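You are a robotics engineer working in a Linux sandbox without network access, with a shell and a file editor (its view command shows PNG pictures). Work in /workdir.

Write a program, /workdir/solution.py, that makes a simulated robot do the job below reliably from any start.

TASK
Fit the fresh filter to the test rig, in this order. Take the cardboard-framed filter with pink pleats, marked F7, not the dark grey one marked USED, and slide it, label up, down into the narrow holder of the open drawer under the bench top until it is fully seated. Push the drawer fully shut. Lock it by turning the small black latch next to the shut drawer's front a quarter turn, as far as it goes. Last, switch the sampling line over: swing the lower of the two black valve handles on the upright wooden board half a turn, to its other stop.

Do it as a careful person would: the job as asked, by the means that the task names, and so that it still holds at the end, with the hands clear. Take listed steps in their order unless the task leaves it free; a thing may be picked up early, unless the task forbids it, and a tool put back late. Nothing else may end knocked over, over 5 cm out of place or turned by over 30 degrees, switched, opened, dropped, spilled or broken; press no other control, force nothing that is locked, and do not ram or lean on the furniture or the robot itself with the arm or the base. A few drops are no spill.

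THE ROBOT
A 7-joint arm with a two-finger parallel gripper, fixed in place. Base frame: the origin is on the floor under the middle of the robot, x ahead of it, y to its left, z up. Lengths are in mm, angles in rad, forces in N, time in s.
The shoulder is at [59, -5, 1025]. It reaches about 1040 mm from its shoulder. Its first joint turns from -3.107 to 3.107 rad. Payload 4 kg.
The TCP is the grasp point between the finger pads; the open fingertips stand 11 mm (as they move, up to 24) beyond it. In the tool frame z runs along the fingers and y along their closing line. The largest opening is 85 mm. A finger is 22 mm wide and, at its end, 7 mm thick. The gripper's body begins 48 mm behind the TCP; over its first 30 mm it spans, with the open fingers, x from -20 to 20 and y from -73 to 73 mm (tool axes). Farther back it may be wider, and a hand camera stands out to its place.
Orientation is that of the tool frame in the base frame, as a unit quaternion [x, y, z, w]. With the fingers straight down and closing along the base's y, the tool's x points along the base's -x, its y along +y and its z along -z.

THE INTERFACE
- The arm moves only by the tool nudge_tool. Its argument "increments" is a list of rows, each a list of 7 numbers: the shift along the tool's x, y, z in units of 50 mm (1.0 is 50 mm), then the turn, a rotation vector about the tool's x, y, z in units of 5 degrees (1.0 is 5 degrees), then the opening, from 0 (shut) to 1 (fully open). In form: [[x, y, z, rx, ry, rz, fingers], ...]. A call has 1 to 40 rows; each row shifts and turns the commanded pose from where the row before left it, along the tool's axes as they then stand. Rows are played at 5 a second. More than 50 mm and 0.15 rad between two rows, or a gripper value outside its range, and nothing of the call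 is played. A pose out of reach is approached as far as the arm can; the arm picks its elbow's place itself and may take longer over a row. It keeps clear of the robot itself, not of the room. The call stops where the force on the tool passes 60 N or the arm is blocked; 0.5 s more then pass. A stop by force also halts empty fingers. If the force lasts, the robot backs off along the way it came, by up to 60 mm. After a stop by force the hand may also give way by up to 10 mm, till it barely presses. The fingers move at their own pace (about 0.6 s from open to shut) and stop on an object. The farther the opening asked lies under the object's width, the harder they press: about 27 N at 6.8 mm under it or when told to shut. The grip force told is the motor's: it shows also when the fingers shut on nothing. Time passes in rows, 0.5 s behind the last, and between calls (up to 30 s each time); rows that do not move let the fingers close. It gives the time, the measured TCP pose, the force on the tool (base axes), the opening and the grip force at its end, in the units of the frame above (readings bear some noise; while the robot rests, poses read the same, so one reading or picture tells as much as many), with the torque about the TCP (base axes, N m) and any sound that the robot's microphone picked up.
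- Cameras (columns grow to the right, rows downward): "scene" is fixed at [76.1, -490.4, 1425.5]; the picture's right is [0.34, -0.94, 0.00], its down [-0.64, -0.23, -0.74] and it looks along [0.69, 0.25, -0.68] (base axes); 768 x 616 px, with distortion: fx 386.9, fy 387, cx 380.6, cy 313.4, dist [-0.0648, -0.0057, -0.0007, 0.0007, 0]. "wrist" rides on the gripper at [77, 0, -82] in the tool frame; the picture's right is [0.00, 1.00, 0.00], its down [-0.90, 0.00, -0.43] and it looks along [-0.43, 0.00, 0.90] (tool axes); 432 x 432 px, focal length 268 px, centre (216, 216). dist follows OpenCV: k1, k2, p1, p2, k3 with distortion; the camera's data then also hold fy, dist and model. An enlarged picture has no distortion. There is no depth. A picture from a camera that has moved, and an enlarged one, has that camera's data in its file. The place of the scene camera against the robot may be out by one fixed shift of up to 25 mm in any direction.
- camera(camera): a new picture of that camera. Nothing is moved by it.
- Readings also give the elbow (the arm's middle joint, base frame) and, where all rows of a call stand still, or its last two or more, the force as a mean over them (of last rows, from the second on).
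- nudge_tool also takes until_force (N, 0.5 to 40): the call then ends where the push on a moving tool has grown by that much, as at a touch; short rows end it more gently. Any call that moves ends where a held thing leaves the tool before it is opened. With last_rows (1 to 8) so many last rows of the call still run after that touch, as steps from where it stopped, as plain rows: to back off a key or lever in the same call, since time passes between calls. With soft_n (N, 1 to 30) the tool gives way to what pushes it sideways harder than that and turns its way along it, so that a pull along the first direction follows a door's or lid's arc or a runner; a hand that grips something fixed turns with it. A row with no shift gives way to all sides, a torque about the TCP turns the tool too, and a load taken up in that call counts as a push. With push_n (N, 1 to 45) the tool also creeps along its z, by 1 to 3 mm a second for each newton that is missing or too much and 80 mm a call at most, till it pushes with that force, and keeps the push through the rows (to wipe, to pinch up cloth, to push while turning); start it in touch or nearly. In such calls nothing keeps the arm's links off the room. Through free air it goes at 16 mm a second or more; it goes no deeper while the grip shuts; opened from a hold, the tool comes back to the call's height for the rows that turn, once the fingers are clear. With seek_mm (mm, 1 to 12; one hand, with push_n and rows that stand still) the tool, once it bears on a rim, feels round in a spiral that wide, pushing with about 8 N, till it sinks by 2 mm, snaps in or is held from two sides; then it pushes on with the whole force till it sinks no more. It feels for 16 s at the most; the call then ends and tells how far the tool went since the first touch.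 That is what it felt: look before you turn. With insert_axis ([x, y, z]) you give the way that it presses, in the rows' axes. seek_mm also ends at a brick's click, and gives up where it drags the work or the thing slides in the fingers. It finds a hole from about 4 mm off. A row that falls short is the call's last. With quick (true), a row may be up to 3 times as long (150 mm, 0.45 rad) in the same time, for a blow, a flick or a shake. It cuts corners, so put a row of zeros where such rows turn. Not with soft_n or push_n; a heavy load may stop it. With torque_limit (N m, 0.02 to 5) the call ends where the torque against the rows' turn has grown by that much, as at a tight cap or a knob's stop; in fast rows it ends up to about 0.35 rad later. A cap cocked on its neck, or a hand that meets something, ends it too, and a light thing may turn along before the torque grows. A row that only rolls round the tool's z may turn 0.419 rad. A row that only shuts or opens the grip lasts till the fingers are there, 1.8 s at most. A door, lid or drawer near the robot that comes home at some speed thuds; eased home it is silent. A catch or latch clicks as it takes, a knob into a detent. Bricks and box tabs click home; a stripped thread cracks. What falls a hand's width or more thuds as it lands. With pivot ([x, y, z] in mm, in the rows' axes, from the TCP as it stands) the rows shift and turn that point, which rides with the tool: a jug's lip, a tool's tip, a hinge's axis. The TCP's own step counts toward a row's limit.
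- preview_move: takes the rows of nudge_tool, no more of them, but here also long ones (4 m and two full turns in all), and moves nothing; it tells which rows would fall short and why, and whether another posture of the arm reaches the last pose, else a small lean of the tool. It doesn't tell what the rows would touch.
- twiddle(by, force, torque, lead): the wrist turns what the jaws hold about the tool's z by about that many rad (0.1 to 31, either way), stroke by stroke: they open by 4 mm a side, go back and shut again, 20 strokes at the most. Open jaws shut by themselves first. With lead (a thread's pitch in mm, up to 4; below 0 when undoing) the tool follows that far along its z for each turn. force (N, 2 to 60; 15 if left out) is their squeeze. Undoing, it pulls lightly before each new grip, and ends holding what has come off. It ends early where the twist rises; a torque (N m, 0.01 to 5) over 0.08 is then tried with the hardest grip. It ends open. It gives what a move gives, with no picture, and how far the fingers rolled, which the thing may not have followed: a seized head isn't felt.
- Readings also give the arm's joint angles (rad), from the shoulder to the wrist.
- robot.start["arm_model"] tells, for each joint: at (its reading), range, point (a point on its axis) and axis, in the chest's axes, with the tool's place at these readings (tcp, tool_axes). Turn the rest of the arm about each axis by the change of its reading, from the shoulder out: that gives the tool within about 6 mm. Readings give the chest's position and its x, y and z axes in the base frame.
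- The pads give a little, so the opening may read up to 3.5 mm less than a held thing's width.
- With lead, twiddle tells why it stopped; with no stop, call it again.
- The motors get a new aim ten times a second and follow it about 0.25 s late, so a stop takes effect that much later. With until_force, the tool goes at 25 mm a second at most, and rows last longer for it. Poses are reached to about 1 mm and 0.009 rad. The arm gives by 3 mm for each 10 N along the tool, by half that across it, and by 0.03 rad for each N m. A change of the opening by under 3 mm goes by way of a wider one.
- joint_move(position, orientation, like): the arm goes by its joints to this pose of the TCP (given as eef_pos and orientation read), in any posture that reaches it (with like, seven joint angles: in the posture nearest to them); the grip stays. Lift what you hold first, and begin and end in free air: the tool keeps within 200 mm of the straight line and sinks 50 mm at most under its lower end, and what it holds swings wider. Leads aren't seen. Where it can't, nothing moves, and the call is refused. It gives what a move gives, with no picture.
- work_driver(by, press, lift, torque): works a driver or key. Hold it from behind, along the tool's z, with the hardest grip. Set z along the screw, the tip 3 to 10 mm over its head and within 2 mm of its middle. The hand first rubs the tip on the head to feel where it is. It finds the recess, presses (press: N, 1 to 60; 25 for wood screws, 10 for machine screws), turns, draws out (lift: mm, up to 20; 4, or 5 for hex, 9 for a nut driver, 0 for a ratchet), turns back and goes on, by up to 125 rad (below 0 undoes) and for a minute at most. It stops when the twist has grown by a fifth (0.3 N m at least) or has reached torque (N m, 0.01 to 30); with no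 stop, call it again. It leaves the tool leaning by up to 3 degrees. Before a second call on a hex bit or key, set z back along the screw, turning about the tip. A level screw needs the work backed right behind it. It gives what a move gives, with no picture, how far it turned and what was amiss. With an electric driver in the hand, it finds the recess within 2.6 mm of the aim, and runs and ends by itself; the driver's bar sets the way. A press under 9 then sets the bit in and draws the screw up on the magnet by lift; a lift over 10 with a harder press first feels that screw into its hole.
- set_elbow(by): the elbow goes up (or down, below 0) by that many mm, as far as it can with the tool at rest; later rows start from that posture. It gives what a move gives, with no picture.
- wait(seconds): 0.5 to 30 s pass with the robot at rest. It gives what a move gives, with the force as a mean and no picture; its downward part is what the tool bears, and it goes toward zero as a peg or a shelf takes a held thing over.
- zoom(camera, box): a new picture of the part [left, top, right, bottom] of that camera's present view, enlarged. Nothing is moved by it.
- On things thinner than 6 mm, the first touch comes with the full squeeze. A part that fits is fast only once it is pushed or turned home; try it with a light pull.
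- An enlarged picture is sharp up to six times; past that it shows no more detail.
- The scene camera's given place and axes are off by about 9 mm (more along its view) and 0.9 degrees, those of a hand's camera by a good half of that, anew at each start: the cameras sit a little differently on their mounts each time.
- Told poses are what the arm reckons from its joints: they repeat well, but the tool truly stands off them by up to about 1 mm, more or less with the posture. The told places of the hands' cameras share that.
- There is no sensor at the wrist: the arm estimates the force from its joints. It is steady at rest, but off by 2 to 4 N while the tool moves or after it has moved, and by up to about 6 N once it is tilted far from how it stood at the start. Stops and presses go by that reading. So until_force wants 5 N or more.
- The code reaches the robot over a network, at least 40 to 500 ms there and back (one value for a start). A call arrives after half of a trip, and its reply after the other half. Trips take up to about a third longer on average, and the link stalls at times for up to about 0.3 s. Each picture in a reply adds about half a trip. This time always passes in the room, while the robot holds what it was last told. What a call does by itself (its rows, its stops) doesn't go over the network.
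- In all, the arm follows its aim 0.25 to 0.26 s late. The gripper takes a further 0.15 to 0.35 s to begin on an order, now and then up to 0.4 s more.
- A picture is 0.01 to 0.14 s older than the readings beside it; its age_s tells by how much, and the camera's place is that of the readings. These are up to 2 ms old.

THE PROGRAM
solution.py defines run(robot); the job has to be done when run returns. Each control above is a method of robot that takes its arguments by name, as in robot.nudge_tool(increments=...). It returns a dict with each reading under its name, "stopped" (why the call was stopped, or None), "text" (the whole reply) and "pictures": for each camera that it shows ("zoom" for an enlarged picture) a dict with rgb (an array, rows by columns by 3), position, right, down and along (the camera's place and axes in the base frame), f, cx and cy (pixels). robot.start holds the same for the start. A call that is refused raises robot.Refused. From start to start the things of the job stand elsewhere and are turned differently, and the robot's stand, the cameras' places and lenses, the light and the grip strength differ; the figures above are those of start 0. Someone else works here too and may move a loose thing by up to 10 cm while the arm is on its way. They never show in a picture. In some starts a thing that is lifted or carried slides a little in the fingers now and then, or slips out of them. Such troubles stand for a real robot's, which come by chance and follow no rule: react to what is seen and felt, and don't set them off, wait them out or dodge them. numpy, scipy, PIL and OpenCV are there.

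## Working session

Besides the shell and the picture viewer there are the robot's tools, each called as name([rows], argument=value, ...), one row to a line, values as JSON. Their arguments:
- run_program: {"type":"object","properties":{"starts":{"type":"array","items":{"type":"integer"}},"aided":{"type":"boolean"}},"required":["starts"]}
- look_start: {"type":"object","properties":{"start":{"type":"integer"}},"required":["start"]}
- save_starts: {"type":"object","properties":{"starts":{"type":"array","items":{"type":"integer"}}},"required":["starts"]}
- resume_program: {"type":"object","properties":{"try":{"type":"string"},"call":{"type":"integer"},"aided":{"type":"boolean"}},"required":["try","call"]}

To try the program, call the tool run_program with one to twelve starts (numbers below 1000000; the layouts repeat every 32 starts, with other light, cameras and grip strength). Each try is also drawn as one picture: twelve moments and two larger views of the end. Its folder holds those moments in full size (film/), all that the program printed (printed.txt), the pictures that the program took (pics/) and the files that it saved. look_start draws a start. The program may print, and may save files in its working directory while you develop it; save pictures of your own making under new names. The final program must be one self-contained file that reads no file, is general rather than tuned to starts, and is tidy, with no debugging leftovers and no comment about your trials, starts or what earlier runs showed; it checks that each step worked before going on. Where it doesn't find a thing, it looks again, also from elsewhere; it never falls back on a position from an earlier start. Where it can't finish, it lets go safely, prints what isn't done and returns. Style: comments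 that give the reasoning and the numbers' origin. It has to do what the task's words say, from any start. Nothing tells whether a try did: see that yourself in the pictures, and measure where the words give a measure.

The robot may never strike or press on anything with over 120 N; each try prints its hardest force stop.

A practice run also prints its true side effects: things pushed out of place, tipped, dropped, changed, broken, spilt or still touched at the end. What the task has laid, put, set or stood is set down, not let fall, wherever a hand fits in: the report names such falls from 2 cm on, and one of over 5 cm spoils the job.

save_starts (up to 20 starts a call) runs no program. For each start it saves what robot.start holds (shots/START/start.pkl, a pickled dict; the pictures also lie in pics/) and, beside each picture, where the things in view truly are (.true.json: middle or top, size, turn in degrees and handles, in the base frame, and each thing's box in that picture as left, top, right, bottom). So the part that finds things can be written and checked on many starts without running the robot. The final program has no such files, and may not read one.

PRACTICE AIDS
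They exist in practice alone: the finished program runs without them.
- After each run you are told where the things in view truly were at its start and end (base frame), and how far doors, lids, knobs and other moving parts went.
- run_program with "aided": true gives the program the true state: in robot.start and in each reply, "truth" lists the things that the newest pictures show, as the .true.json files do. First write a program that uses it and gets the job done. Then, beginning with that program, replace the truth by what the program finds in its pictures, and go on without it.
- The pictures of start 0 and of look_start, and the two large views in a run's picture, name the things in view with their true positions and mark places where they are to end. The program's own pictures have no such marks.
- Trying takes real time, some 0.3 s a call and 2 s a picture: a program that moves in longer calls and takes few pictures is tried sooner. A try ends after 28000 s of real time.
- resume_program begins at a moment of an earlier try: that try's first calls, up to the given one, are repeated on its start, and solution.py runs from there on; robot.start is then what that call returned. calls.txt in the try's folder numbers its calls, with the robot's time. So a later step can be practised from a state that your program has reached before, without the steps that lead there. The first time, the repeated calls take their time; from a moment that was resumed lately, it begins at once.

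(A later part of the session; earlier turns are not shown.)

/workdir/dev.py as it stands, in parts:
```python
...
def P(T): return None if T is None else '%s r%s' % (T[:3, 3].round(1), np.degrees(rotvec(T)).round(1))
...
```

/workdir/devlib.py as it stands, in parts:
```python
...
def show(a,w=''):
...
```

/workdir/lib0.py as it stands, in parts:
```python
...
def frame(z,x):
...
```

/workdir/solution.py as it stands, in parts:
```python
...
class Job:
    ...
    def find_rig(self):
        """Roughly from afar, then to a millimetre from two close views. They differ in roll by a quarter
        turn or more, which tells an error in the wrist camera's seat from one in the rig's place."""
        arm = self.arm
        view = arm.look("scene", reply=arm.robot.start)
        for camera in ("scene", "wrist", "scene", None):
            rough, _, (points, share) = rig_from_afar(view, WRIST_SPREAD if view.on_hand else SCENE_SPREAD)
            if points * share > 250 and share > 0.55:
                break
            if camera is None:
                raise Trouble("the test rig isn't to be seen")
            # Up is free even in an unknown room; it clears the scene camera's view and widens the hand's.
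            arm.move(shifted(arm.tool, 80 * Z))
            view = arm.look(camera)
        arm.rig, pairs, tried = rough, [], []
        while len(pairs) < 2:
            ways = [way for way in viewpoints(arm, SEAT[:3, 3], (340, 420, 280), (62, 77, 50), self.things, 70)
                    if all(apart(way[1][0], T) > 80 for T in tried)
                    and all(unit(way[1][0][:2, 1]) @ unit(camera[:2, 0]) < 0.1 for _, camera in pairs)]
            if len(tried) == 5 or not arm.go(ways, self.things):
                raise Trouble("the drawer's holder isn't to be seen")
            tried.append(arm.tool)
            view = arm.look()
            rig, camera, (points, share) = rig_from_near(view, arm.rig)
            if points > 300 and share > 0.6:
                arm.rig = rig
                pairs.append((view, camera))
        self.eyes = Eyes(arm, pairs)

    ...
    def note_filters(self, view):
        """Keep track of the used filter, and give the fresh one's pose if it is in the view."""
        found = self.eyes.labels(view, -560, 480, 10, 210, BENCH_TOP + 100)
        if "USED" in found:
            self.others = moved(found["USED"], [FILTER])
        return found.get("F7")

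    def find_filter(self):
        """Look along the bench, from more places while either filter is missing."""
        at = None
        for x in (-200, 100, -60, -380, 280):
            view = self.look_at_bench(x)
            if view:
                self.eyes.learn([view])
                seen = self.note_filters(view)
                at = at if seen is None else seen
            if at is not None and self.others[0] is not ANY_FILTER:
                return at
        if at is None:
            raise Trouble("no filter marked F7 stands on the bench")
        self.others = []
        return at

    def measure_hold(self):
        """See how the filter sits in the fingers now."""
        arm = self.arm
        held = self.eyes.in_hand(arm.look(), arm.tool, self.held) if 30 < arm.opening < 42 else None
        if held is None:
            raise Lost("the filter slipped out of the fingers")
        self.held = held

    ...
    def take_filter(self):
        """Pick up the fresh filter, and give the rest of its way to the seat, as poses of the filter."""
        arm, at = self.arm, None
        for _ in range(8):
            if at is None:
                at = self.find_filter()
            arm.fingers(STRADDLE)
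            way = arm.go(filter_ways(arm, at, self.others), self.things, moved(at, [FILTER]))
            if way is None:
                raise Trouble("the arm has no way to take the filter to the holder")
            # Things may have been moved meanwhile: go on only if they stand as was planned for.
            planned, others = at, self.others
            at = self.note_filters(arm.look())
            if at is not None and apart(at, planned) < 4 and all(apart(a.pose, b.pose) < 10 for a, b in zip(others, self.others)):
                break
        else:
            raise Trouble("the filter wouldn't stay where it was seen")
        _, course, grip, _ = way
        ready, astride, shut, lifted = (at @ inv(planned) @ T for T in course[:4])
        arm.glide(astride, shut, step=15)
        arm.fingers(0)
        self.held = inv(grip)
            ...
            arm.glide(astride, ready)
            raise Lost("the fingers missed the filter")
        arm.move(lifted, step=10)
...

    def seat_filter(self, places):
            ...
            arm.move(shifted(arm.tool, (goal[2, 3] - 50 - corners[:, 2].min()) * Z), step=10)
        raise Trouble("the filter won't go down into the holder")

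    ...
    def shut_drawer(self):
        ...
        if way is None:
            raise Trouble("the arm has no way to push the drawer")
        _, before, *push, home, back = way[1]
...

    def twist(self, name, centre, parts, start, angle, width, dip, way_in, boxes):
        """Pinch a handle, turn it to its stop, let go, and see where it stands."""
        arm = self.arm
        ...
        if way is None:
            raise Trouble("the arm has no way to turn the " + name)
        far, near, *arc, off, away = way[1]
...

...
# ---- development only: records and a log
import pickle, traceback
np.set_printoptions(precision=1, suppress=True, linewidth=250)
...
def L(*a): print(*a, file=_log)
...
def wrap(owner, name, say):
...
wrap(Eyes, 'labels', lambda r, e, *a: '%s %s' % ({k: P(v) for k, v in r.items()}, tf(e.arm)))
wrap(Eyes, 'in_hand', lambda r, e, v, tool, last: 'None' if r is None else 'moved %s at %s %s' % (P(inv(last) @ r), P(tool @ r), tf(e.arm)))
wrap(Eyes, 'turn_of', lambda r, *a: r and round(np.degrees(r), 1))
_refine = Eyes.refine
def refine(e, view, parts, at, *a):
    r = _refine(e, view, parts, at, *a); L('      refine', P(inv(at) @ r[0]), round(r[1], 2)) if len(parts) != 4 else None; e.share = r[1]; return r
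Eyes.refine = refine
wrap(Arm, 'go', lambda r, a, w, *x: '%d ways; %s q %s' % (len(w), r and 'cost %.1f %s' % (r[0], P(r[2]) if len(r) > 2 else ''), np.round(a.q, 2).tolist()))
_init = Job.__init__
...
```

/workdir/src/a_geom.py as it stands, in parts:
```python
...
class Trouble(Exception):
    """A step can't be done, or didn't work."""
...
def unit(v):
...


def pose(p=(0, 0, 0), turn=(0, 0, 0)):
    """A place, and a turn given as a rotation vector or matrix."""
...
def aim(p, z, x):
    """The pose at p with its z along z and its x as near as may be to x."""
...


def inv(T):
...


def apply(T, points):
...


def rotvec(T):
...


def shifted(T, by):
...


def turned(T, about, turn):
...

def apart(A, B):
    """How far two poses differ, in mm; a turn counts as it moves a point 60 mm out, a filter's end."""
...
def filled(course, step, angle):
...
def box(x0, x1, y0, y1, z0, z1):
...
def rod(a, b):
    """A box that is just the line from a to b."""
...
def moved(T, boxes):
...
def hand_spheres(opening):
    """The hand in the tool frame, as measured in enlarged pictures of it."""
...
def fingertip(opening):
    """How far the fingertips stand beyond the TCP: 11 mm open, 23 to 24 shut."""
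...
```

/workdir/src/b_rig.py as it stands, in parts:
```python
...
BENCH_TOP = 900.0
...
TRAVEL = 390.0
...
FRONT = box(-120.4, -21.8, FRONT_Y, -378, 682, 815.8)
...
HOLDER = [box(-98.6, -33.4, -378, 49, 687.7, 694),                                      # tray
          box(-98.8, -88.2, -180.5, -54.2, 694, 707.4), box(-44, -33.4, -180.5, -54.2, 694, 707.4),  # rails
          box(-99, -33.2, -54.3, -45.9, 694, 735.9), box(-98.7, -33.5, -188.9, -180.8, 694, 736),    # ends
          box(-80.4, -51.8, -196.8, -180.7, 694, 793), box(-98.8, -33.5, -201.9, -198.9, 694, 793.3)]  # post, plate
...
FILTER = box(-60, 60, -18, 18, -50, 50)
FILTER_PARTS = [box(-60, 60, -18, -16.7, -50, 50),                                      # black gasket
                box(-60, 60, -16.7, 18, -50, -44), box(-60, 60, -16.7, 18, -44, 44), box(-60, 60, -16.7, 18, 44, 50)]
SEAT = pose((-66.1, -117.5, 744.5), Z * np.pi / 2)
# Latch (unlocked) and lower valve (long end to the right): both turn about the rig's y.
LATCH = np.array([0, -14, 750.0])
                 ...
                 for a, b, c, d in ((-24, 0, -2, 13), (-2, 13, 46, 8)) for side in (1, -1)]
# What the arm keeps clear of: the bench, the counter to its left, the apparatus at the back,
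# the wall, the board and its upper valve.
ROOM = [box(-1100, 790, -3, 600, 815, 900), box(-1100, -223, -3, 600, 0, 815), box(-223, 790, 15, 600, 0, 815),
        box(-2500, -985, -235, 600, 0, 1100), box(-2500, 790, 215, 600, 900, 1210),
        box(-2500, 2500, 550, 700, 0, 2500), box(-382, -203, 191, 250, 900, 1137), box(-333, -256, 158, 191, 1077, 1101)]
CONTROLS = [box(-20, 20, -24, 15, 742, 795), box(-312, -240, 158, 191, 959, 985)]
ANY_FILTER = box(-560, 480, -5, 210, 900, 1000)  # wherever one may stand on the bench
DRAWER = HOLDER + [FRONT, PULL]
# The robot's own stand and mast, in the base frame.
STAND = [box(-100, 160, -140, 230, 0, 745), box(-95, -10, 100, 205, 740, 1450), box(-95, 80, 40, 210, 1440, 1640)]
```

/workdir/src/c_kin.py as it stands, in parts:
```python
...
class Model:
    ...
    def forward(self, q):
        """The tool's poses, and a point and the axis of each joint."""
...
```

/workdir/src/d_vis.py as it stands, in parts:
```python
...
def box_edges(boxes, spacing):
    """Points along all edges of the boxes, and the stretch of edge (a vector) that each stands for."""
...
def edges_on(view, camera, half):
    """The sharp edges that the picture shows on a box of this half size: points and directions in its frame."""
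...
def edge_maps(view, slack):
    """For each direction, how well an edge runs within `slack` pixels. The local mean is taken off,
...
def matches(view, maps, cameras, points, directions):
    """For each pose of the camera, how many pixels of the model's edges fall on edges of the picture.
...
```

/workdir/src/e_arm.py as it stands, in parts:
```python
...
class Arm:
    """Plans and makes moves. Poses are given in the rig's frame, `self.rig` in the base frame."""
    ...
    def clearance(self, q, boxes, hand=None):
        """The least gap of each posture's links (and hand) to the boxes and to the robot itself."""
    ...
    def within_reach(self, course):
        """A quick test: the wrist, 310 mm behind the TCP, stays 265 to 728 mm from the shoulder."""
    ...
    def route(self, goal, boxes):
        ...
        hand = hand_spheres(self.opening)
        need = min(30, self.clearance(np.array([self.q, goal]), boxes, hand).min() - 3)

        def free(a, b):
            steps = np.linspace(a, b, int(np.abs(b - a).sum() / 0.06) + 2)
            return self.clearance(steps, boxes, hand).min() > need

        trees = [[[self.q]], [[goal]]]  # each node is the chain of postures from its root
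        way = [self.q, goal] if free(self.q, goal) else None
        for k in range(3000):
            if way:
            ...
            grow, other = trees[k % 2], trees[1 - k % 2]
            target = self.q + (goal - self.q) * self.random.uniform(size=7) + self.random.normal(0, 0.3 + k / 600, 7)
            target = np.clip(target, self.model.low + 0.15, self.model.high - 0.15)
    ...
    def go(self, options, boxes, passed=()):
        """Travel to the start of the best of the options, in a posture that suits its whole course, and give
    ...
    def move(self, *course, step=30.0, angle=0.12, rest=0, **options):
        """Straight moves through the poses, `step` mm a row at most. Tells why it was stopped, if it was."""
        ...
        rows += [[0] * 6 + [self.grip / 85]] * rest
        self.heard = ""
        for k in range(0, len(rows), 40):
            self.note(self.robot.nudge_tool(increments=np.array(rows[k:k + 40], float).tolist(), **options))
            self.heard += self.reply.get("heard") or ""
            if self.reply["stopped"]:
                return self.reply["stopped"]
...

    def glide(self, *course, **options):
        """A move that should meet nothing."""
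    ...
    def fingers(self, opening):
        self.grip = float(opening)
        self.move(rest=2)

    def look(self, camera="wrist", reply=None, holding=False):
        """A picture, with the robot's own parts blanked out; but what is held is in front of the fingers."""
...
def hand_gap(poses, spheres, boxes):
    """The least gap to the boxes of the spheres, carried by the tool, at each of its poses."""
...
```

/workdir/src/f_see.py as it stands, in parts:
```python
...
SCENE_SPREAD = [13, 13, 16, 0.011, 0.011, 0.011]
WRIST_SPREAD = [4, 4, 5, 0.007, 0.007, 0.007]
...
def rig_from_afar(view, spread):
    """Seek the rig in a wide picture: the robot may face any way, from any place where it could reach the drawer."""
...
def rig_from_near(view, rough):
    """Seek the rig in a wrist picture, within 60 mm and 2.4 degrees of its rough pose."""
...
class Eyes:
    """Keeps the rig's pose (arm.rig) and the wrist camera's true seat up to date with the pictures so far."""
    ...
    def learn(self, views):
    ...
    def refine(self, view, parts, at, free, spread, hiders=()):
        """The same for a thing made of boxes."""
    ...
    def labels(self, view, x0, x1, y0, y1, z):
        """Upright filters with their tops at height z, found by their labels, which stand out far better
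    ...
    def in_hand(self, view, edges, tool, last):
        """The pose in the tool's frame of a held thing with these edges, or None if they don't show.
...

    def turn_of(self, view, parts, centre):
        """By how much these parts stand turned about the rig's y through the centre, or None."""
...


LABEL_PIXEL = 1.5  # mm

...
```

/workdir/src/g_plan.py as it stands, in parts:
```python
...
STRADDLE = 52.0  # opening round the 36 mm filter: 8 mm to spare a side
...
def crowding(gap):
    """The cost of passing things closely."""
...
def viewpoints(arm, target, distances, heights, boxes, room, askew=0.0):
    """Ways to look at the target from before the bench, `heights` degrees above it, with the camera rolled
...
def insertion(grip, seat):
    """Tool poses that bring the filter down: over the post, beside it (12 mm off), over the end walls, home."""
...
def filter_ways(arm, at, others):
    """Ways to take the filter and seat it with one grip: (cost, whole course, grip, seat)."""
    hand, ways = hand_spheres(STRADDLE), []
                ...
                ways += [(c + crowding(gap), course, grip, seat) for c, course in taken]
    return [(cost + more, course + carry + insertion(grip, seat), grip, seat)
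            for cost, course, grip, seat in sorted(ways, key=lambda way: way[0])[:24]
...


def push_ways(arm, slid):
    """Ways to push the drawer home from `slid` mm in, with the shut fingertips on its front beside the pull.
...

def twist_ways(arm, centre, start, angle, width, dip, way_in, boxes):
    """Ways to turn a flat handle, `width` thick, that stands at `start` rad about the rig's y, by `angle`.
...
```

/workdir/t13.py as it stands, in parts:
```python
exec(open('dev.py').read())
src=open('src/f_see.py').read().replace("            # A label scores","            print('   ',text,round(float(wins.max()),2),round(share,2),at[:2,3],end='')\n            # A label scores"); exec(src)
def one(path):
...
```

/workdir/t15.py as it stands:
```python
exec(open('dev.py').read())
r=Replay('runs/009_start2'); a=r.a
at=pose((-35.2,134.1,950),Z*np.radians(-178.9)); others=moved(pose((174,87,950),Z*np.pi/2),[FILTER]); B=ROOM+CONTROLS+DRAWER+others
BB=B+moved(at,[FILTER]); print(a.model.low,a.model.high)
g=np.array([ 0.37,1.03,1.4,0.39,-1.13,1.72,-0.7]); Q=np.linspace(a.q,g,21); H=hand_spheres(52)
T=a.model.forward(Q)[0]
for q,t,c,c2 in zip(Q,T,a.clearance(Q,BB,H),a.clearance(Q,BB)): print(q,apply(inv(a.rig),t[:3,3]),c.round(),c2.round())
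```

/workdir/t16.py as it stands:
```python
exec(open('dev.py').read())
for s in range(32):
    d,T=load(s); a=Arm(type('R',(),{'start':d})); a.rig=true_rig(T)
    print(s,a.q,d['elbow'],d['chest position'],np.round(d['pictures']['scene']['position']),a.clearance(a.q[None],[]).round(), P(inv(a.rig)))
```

View /workdir/pics/m.png

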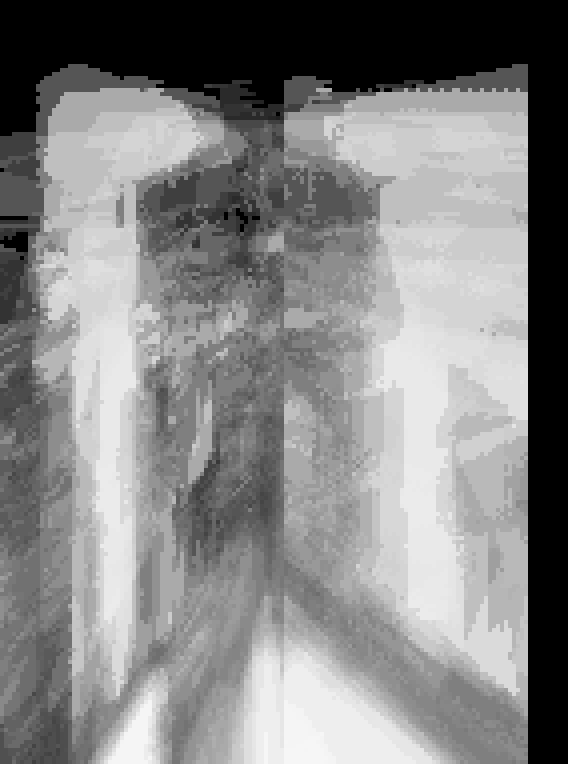

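```bash
cd /workdir; python3 - <<'E'
import re
def sub(f,a,b):
    s=open(f).read(); assert s.count(a)==1,(f,a,s.count(a)); open(f,'w').write(s.replace(a,b))
f='src/b_rig.py'
s=open(f).read()
i=s.index("# Latch (unlocked)"); j=s.index("# What the arm keeps clear of")
s=s[:i]+'''# Both handles turn about the rig's y through their centre, from 0 (as their parts are given) to `stop`.
# The fingers pinch them `width` apart, pointing `dip` rad down, and come in by the offsets of `way_in`.
Handle = namedtuple("Handle", "name centre parts stop width dip way_in")
LATCH = Handle("latch", np.array([0, -14, 750.0]),
               [box(-17.6, 17.6, -24, -4, 745.3, 754.7), box(-8, 8, -2, -0.5, 742, 792.5)],  # knob, tongue
               -np.pi / 2, 10, 0, [(0, -75, 0), (0, -35, 0)])
# The valve is only 72 mm over the bench, so the hand dips a little and comes in from above.
VALVE = Handle("valve", np.array([-288, 166, 972.0]),
               [rod(np.array([-288 + a, 166, 972 + side * b]), np.array([-288 + c, 166, 972 + side * d]))
                for a, b, c, d in ((-24, 0, -2, 13), (-2, 13, 46, 8)) for side in (1, -1)],  # its outline
               np.pi, 26, 0.08, [(0, -36, 70), (0, -30, 0)])
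'''+s[j:]
s=s[:s.index("# The robot's own stand")]+'''# The robot's own stand, mast and head, in the base frame.
STAND = [box(-100, 160, -140, 230, 0, 745), box(-90, -25, 110, 215, 740, 1500), box(-90, 35, 70, 215, 1500, 1600)]
'''
open(f,'w').write(s)

f='src/e_arm.py'
sub(f,'''        need = min(30, self.clearance(np.array([self.q, goal]), boxes, hand).min() - 3)

        def free(a, b):
            steps = np.linspace(a, b, int(np.abs(b - a).sum() / 0.06) + 2)
            return self.clearance(steps, boxes, hand).min() > need
''','''        ends = np.array([self.q, goal])
        places, gaps = self.model.forward(ends)[0][:, :3, 3], self.clearance(ends, boxes, hand)

        def free(a, b):
            # 30 mm of room, except close to an end that has less.
            steps = np.linspace(a, b, int(np.abs(b - a).sum() / 0.06) + 2)
            gone = np.linalg.norm(self.model.forward(steps)[0][:, None, :3, 3] - places, axis=2)
            return (self.clearance(steps, boxes, hand) > np.minimum(30, (gaps - 3 + 0.1 * gone).min(1))).all()
''')
sub(f,"for k in range(3000):","for k in range(1000):")
sub(f,"0.3 + k / 600","0.3 + k / 400")
sub(f,'''        self.heard = ""
''','')
sub(f,'''            self.heard += self.reply.get("heard") or ""
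''','')

f='src/f_see.py'
s=open(f).read()
i=s.index("    def turn_of("); j=s.index("LABEL_PIXEL = ")
s=s[:i]+'''    def turn_of(self, view, handle):
        """By how much the handle stands turned, or None if it doesn't show."""
        angles = np.linspace(-0.1, 1.1, 73) * handle.stop
        turns = np.array([turned(np.eye(4), handle.centre, Y * a) for a in angles])
        best = matches(view, edge_maps(view, 3), inv(turns) @ self.camera(view), *box_edges(handle.parts, 4)).argmax()
        at, share = self.refine(view, handle.parts, turns[best],
                                lambda x: turned(pose(x[:3]), handle.centre, Y * x[3]), (1, 1, 1, 0.05))
        return angles[best] + rotvec(inv(turns[best]) @ at)[1] if share > 0.35 else None


'''+s[j:]
open(f,'w').write(s)

f='src/g_plan.py'
s=open(f).read()
s=s[:s.index("def twist_ways(")]+'''def twist_ways(arm, handle, start, end, boxes):
    """Ways to pinch a flat handle on its axis and turn it from `start` to `end` rad.
    The hand may slant in the plane of the pads."""
    hand, ways, centre = hand_spheres(handle.width + 14), [], handle.centre
    for side, slant in itertools.product((1, -1), (0, 12, -12, 24, -24)):
        # The fingertips reach 7 mm past the handle's middle.
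        T = aim(centre, Y, side * X) @ pose(turn=Y * np.radians(slant)) @ pose((0, 0, 7 - fingertip(handle.width)))
        arc = [turned(turned(T, centre, Y * a), centre, -X * handle.dip) for a in np.linspace(start, end, 13)]
        course = [shifted(arc[0], by) for by in handle.way_in] + arc + [shifted(arc[-1], by) for by in handle.way_in[::-1]]
        gap = hand_gap(filled(course, 20, 0.3), hand, boxes).min()
        if gap > 4 and arm.within_reach(course):
            ways.append((abs(slant) / 6 + crowding(gap), course))
    return ways
'''
open(f,'w').write(s)
E
cat > src/h_job.py <<'E'


# ---------------------------------------------------------------- the job

class Mishap(Trouble):
    """The filter was missed, lost or wouldn't go in; it is worth taking it anew."""


class Job:
    def __init__(self, robot):
        self.arm = Arm(robot)
        self.eyes = None
        self.drawer = DRAWER
        self.others = [ANY_FILTER]  # the used filter; until the bench is searched, all its places
        # While the filter is held: its pose in the tool's frame, its edges, and its poses from bench to seat.
        self.held = self.edges = self.course = None

    @property
    def things(self):
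        return ROOM + CONTROLS + self.drawer + self.others

    def views(self, ways, count):
        """Wrist pictures from up to so many different ones of the viewpoints."""
        arm = self.arm
        for _ in range(count):
            # Over the bench, rise first, so that the way may keep above wherever a filter could stand.
            hand = hand_spheres(85)
            if hand_gap([arm.tool], hand, [ANY_FILTER])[0] < 20:
                arm.move(shifted(arm.tool, (1035 - (apply(arm.tool, hand[:, :3])[:, 2] - hand[:, 3]).min()) * Z))
            arm.fingers(85)
            if not arm.go(ways, self.things, [ANY_FILTER]):
                return
            ways = [way for way in ways if apart(way[1][0], arm.tool) > 100]
            yield arm.look()

    def holder_ways(self):
        # 70 mm of room is twice the error of the rig's rough pose.
        return viewpoints(self.arm, SEAT[:3, 3], (340, 420, 280), (62, 77, 50), self.things, 70)

    def bench_ways(self, x):
        return viewpoints(self.arm, (x, 100, 950), (400, 480), (50, 62, 38), self.things + [ANY_FILTER], 50, 1.5)

    def find_rig(self):
        """Roughly from afar, then to a millimetre from two close views. They differ in roll by a quarter
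        turn or more, which tells an error in the wrist camera's seat from one in the rig's place."""
        arm = self.arm
        view = arm.look("scene", reply=arm.robot.start)
        for camera in ("scene", "wrist", "scene", None):
            rough, _, (points, share) = rig_from_afar(view, WRIST_SPREAD if view.on_hand else SCENE_SPREAD)
            if points * share > 250 and share > 0.55:
                break
            if camera is None:
                raise Trouble("the test rig isn't to be seen")
            # Up is free even in an unknown room; it clears the scene camera's view and widens the hand's.
            arm.move(shifted(arm.tool, 80 * Z))
            view = arm.look(camera)
        arm.rig, pairs = rough, []
        while len(pairs) < 2:
            ways = [way for way in self.holder_ways()
                    if all(unit(way[1][0][:2, 1]) @ unit(camera[:2, 0]) < 0.1 for _, camera in pairs)]
            for view in self.views(ways, 3):
                rig, camera, (points, share) = rig_from_near(view, arm.rig)
                if points > 300 and share > 0.6:
                    arm.rig = rig
                    pairs.append((view, camera))
                    break
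            else:
                raise Trouble("the drawer's holder isn't to be seen")
        self.eyes = Eyes(arm, pairs)

    def note_filters(self, view):
        """Keep track of the used filter, and give the fresh one's pose if it is in the view."""
        found = self.eyes.labels(view, -560, 480, 10, 210, BENCH_TOP + 100)
        if "USED" in found:
            self.others = moved(found["USED"], [FILTER])
        return found.get("F7")

    def find_filter(self):
        """Look along the bench, from more places while either filter is missing."""
        at = None
        for x in (-200, 100, -60, -380, 280):
            for view in self.views(self.bench_ways(x), 1):
                self.eyes.learn([view])
                seen = self.note_filters(view)
                at = at if seen is None else seen
            if at is not None and all(other is not ANY_FILTER for other in self.others):
                break
        if at is None:
            raise Trouble("no filter marked F7 stands on the bench")
        self.others = [other for other in self.others if other is not ANY_FILTER]
        return at

    def approach_filter(self):
        """Bring the hand before the fresh filter. Gives the tool's course to the seat, and the grip."""
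        arm, at, blind = self.arm, None, []
        for _ in range(8):
            if at is None:
                at = self.find_filter()
            arm.fingers(STRADDLE)
            ways = [way for way in filter_ways(arm, at, self.others) if all(apart(way[1][0], T) > 20 for T in blind)]
            way = arm.go(ways, self.things, moved(at, [FILTER]))
            if way is None:
                raise Trouble("the arm has no way to take the filter to the holder")
            # Things may have been moved meanwhile: go on only if they stand as was planned for.
            planned, others = at, self.others
            at = self.note_filters(arm.look())
            if at is None:
                blind.append(arm.tool)
            elif apart(at, planned) < 6 and all(apart(a.pose, b.pose) < 10 for a, b in zip(others, self.others)):
                _, course, grip = way
                return [at @ inv(planned) @ T for T in course[:4]] + course[4:], grip
        raise Trouble("the filter wouldn't stay where it was seen")

    def take_filter(self):
        arm = self.arm
        (ready, astride, *course), grip = self.approach_filter()
        self.course = [T @ inv(grip) for T in course]
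        if not arm.move(astride, course[0], step=5, until_force=10):
            arm.fingers(0)
        if not 30 < arm.opening < 42:
            arm.fingers(STRADDLE)
            arm.glide(astride, ready)
            raise Mishap("the fingers missed the filter")
        # The pads square the filter up. How it looks now, still on the bench, shows any later slide.
        T = inv(arm.tool) @ self.course[0]
        self.held = aim(*(T[:3, k] * (1, 0, 1) for k in (3, 2, 0)))
        view = arm.look(holding=True)
        self.edges = edges_on(view, inv(arm.tool @ self.held) @ self.eyes.camera(view), FILTER.half + 0.5)
        self.carry(self.course[1], step=10)
        if apart(self.held, inv(grip)) > 10:
            raise Mishap("the filter slid in the fingers")

    def measure_hold(self):
        """See how the filter sits in the fingers now."""
        arm = self.arm
        if arm.opening < 20:
            self.held = None
            raise Mishap("the filter slipped out of the fingers")
        held = self.eyes.in_hand(arm.look(holding=True), self.edges, arm.tool, self.held)
        if held is None:
            raise Mishap("the filter doesn't show in the fingers")
        self.held = held

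    def carry(self, *places, **options):
        """Take the held filter through these poses of its own, and see how it sits then."""
        stopped = self.arm.move(*(T @ inv(self.held) for T in places), **options)
        self.measure_hold()
        if stopped:
            raise Mishap("the filter was stopped on its way: " + stopped)

    def lower(self, by):
        """Lower the filter till it bears on something. 8 N is just over the force reading's error."""
        self.arm.move(shifted(self.arm.tool, -by * Z), step=4, until_force=8)

    def seat_filter(self):
        arm = self.arm
        _, _, *way, high, beside, over, seat = self.course
        self.carry(*way, high)
        down = filled(insertion(inv(self.held), seat), 15, 1)
        if hand_gap(down, hand_spheres(STRADDLE), ROOM + DRAWER + self.others).min() < 0:
            raise Mishap("the filter slid so far that the hand has no room at the holder")
        self.carry(beside, step=20)
        # The holder leaves 3 mm all round. If the filter stops on its rim, try again a little aside.
        for aside in ((0, 0), (0, 0), (2.5, 0), (-2.5, 0), (0, 2.5), (0, -2.5)):
            goal = shifted(over, (*aside, 0))
            for _ in range(3):
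                self.carry(goal, step=10)
                if apart(arm.tool @ self.held, goal) < 2:
                    break
            self.lower((goal - seat)[2, 3] + 8)
            self.measure_hold()
            if proud(arm.tool @ self.held) < 4:
                return
            self.carry(shifted(arm.tool @ self.held, (goal - arm.tool @ self.held)[2, 3] * Z), step=10)
        raise Mishap("the filter won't go down into the holder")

    def put_back(self):
        """Retrace the held filter's way and stand it on the bench."""
        arm = self.arm
        way = filled(self.course[1:], 20, 0.12)
        here = np.argmin([apart(T, arm.tool @ self.held) for T in way])
        if here:
            arm.glide(*(T @ inv(self.held) for T in way[here::-1]))
        self.lower((arm.tool @ self.held - self.course[0])[2, 3] + 8)

    def release(self):
        self.arm.fingers(STRADDLE)
        self.held = None
        self.arm.move(shifted(self.arm.tool, 110 * Z), step=20)

    def filter_is_seated(self):
        """Look at the holder: from here, else from two more places."""
        for view in itertools.chain([self.arm.look()], self.views(self.holder_ways(), 2)):
            at = self.eyes.labels(view, -76, -56, -130, -105, SEAT[2, 3] + 50).get("F7")
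            if at is not None:
                at, _ = self.eyes.refine(view, FILTER_PARTS, at, small, (3, 3, 6, 0.02, 0.05, 0.02), HOLDER)
                if proud(at) < 6:
                    return True
        return False

    def fit_filter(self):
        self.find_rig()
        why = "the filter doesn't show seated in the holder"
        for _ in range(5):
            try:
                self.take_filter()
                self.seat_filter()
            except Mishap as mishap:
                why = str(mishap)
                if self.held is not None:
                    self.put_back()
            by_holder = np.linalg.norm((self.arm.tool - SEAT)[:2, 3]) < 100
            self.release()
            if by_holder and self.filter_is_seated():
                self.drawer = DRAWER + moved(SEAT, [FILTER])
                return
        raise Trouble(why)

    def shut_drawer(self):
        arm, slid, loaded = self.arm, 0, self.drawer
        arm.fingers(0)
        for _ in range(3):
            way = arm.go(push_ways(arm, slid), ROOM + CONTROLS + self.others, self.drawer)
            if way is None:
                raise Trouble("the arm has no way to push the drawer")
            _, before, *push, home, _ = way[1]
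            arm.glide(before, step=20)
            # The runners take about 5 N; much more means that something is caught. The end is eased home.
            if not arm.move(*push, shifted(home, -12 * Y), step=12, until_force=20):
                arm.move(shifted(home, 10 * Y), step=1, until_force=15)
            slid = min(TRAVEL, TRAVEL + (arm.tool - home)[1, 3])
            arm.move(shifted(arm.tool, -min(90, 25 + slid) * Y))
            felt = pose(slid * Y)
            seen, share = self.eyes.refine(arm.look(), [FRONT], felt, pose, (1, 5, 1), ROOM[:1])
            self.drawer = moved(felt, loaded)
            # Touch and sight are each good to about 3 mm.
            if slid > TRAVEL - 6 and share > 0.5 and seen[1, 3] > TRAVEL - 6:
                return
        raise Trouble("the drawer won't shut")

    def turn_seen(self, handle, view):
        """How far the handle stands turned: as this view shows it, else one of two more."""
        ways = viewpoints(self.arm, handle.centre, (240, 320), (20, 35), self.things, 30)
        for view in itertools.chain([view], self.views(ways, 2)):
            angle = self.eyes.turn_of(view, handle)
            if angle is not None:
                return angle
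        raise Trouble("the %s isn't to be seen" % handle.name)

    def twist(self, handle, start, end):
        """Pinch a handle, turn it to its stop, let go, and see where it stands."""
        arm, boxes = self.arm, ROOM + self.drawer + self.others
        onward = np.sign(end - start) * Y
        for _ in range(3):
            arm.fingers(handle.width + 14)
            way = arm.go(twist_ways(arm, handle, start, end, boxes), boxes, CONTROLS)
            if way is None:
                raise Trouble("the arm has no way to turn the " + handle.name)
            far, near, *arc, off, away = way[1]
            arm.glide(near, step=20)
            if not arm.move(arc[0], step=5, until_force=15):
                arm.fingers(0)
            if abs(arm.opening - handle.width) < 5:
                # Arm and pads give by up to 0.15 rad, so the hand goes on a little until the stop is felt.
                if not arm.move(*arc[1:-1], torque_limit=1.0):
                    arm.move(turned(arc[-1], handle.centre, 0.2 * onward), angle=0.03, torque_limit=0.6)
            arm.fingers(handle.width + 14)
            # Straight off the handle, then along the planned way out from the nearer end of the turn.
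            last = min((arc[0], arc[-1]), key=partial(apart, arm.tool))
            arm.glide(shifted(arm.tool, handle.way_in[1]), step=10)
            arm.glide(shifted(last, handle.way_in[0]))
            start = self.turn_seen(handle, arm.look())
            if abs(start - end) < 0.12:
                return
        raise Trouble("the %s won't turn to its stop" % handle.name)

    def lock_drawer(self):
        self.twist(LATCH, 0, LATCH.stop)

    def switch_valve(self):
        # The hand has to go low over the bench, so see first where the used filter stands now.
        view = next(self.views(self.bench_ways(-200), 1), None) or self.arm.look()
        self.note_filters(view)
        start = VALVE.stop * round(self.turn_seen(VALVE, view) / VALVE.stop)
        self.twist(VALVE, start, VALVE.stop - start)

    def give_up(self):
        """Let go safely: a held filter only once it stands on the bench again."""
        if self.held is not None:
            self.put_back()
            self.release()
        else:
            self.arm.fingers(max(self.arm.grip, 40))
            self.arm.move(self.arm.tool @ pose((0, 0, -40)), step=5, until_force=10)


def proud(at):
    """By how much the higher end of a filter at this pose stands above its seat."""
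    return apply(at, [(-60, 0, 0), (60, 0, 0)])[:, 2].max() - SEAT[2, 3]


def run(robot):
    job = Job(robot)
    steps = {"fitting the filter": job.fit_filter, "shutting the drawer": job.shut_drawer,
             "locking it": job.lock_drawer, "switching the valve": job.switch_valve}
    for name, step in list(steps.items()):
        try:
            step()
        except (Trouble, robot.Refused) as why:
            with suppress(Trouble, robot.Refused):
                job.give_up()
            print("Stopped: %s. Not done: %s." % (why, ", ".join(steps)))
            if job.held is not None:
                print("The filter couldn't be set down and is still held.")
            return
        del steps[name]
    print("The filter is seated, the drawer shut and locked, and the valve switched.")
E
python3 - <<'E'
def sub(f,a,b):
    s=open(f).read(); assert s.count(a)==1,(f,a,s.count(a)); open(f,'w').write(s.replace(a,b))
f='/workdir/src/g_plan.py'
sub(f,"(cost, whole course, grip, seat).","(cost, whole course, grip).")
sub(f,"course + carry + insertion(grip, seat), grip, seat)","course + carry + insertion(grip, seat), grip)")
f='/workdir/src/e_arm.py'
sub(f,'''        self.grip = float(opening)
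        self.move(rest=2)''','''        if opening != self.grip:
            self.grip = float(opening)
            self.move(rest=2)''')
f='/workdir/trace_dev.txt'
sub(f,"lambda r, e, v, tool, last:","lambda r, e, v, edges, tool, last:")
sub(f,"wrap(Eyes, 'turn_of', lambda r, *a: r and round(np.degrees(r), 1))","wrap(Eyes, 'turn_of', lambda r, *a: r and round(np.degrees(r), 1))\nwrap(globals(), 'proud', lambda r, *a: round(r, 1))\n_tinit = Trouble.__init__\nTrouble.__init__ = lambda s, *a: (L('TROUBLE', *a), _tinit(s, *a))[1]")
sub(f,"L('      refine', P(inv(at) @ r[0]), round(r[1], 2)) if len(parts) != 4 else None;","L('      refine', P(inv(at) @ r[0]), round(r[1], 2)) if a[0] is not level else None;")
sub(f,"'%d ways; %s q %s' % (len(w),","'cpu%.0f %d ways; %s q %s' % (time.process_time(), len(w),")
sub(f,"import pickle, traceback","import pickle, traceback, time")
E
./build.sh dev; python3 t15.py | tail -21 | cut -c1-100; python3 t16.py | awk -F'[][]' '{printf "%s ", $10}'
```

```text
[ 1.83 -0.52  2.1   1.71 -0.9   0.46  1.57] [   9.21  -94.16 1152.18] 110.0 110.0
[ 1.76 -0.44  2.07  1.65 -0.91  0.52  1.46] [  17.83 -107.66 1214.75] 107.0 107.0
[ 1.69 -0.36  2.03  1.58 -0.92  0.58  1.35] [  17.71 -118.   1274.13] 104.0 104.0
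[ 1.61 -0.28  2.    1.52 -0.94  0.65  1.23] [   9.99 -123.82 1328.84] 101.0 101.0
[ 1.54 -0.21  1.96  1.45 -0.95  0.71  1.12] [  -3.87 -124.14 1377.49] 98.0 98.0
[ 1.47 -0.13  1.93  1.38 -0.96  0.77  1.01] [ -22.21 -118.38 1418.86] 84.0 84.0
[ 1.39 -0.05  1.89  1.32 -0.97  0.84  0.89] [ -43.22 -106.42 1451.96] 57.0 57.0
[ 1.32  0.03  1.86  1.25 -0.98  0.9   0.78] [ -65.11  -88.6  1476.01] 38.0 38.0
[ 1.25  0.1   1.82  1.18 -0.99  0.96  0.66] [ -86.2   -65.67 1490.49] 31.0 31.0
[ 1.17  0.18  1.79  1.12 -1.    1.03  0.55] [-105.05  -38.72 1495.16] 41.0 41.0
[ 1.1   0.26  1.75  1.05 -1.02  1.09  0.44] [-120.47   -9.14 1490.05] 60.0 60.0
[ 1.03  0.33  1.72  0.99 -1.03  1.15  0.32] [-131.66   21.51 1475.46] 84.0 84.0
[ 0.96  0.41  1.68  0.92 -1.04  1.21  0.21] [-138.19   51.59 1451.95] 88.0 88.0
[ 0.88  0.49  1.65  0.85 -1.05  1.28  0.1 ] [-140.     79.5  1420.29] 90.0 90.0
[ 0.81  0.57  1.61  0.79 -1.06  1.34 -0.02] [-137.4   103.76 1381.46] 92.0 92.0
[ 0.74  0.64  1.58  0.72 -1.07  1.4  -0.13] [-130.99  123.11 1336.59] 94.0 94.0
[ 0.66  0.72  1.54  0.65 -1.08  1.47 -0.25] [-121.62  136.56 1286.93] 78.0 96.0
[ 0.59  0.8   1.51  0.59 -1.1   1.53 -0.36] [-110.31  143.47 1233.78] 35.0 99.0
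[ 0.52  0.88  1.47  0.52 -1.11  1.59 -0.47] [ -98.13  143.52 1178.46] 29.0 102.0
[ 0.44  0.95  1.44  0.46 -1.12  1.66 -0.59] [ -86.16  136.73 1122.29] 29.0 105.0
[ 0.37  1.03  1.4   0.39 -1.13  1.72 -0.7 ] [ -75.4   123.42 1066.48] 34.0 109.0
99. 73. 102. 38. 14. 108. 45. 100. 36. 29. 89. 96. 42. 34. 69. 113. 25. 41. 16. 47. 100. 69. 72. 45. 38. 106. 25. 20. 17. 46. 93. -11. 
```

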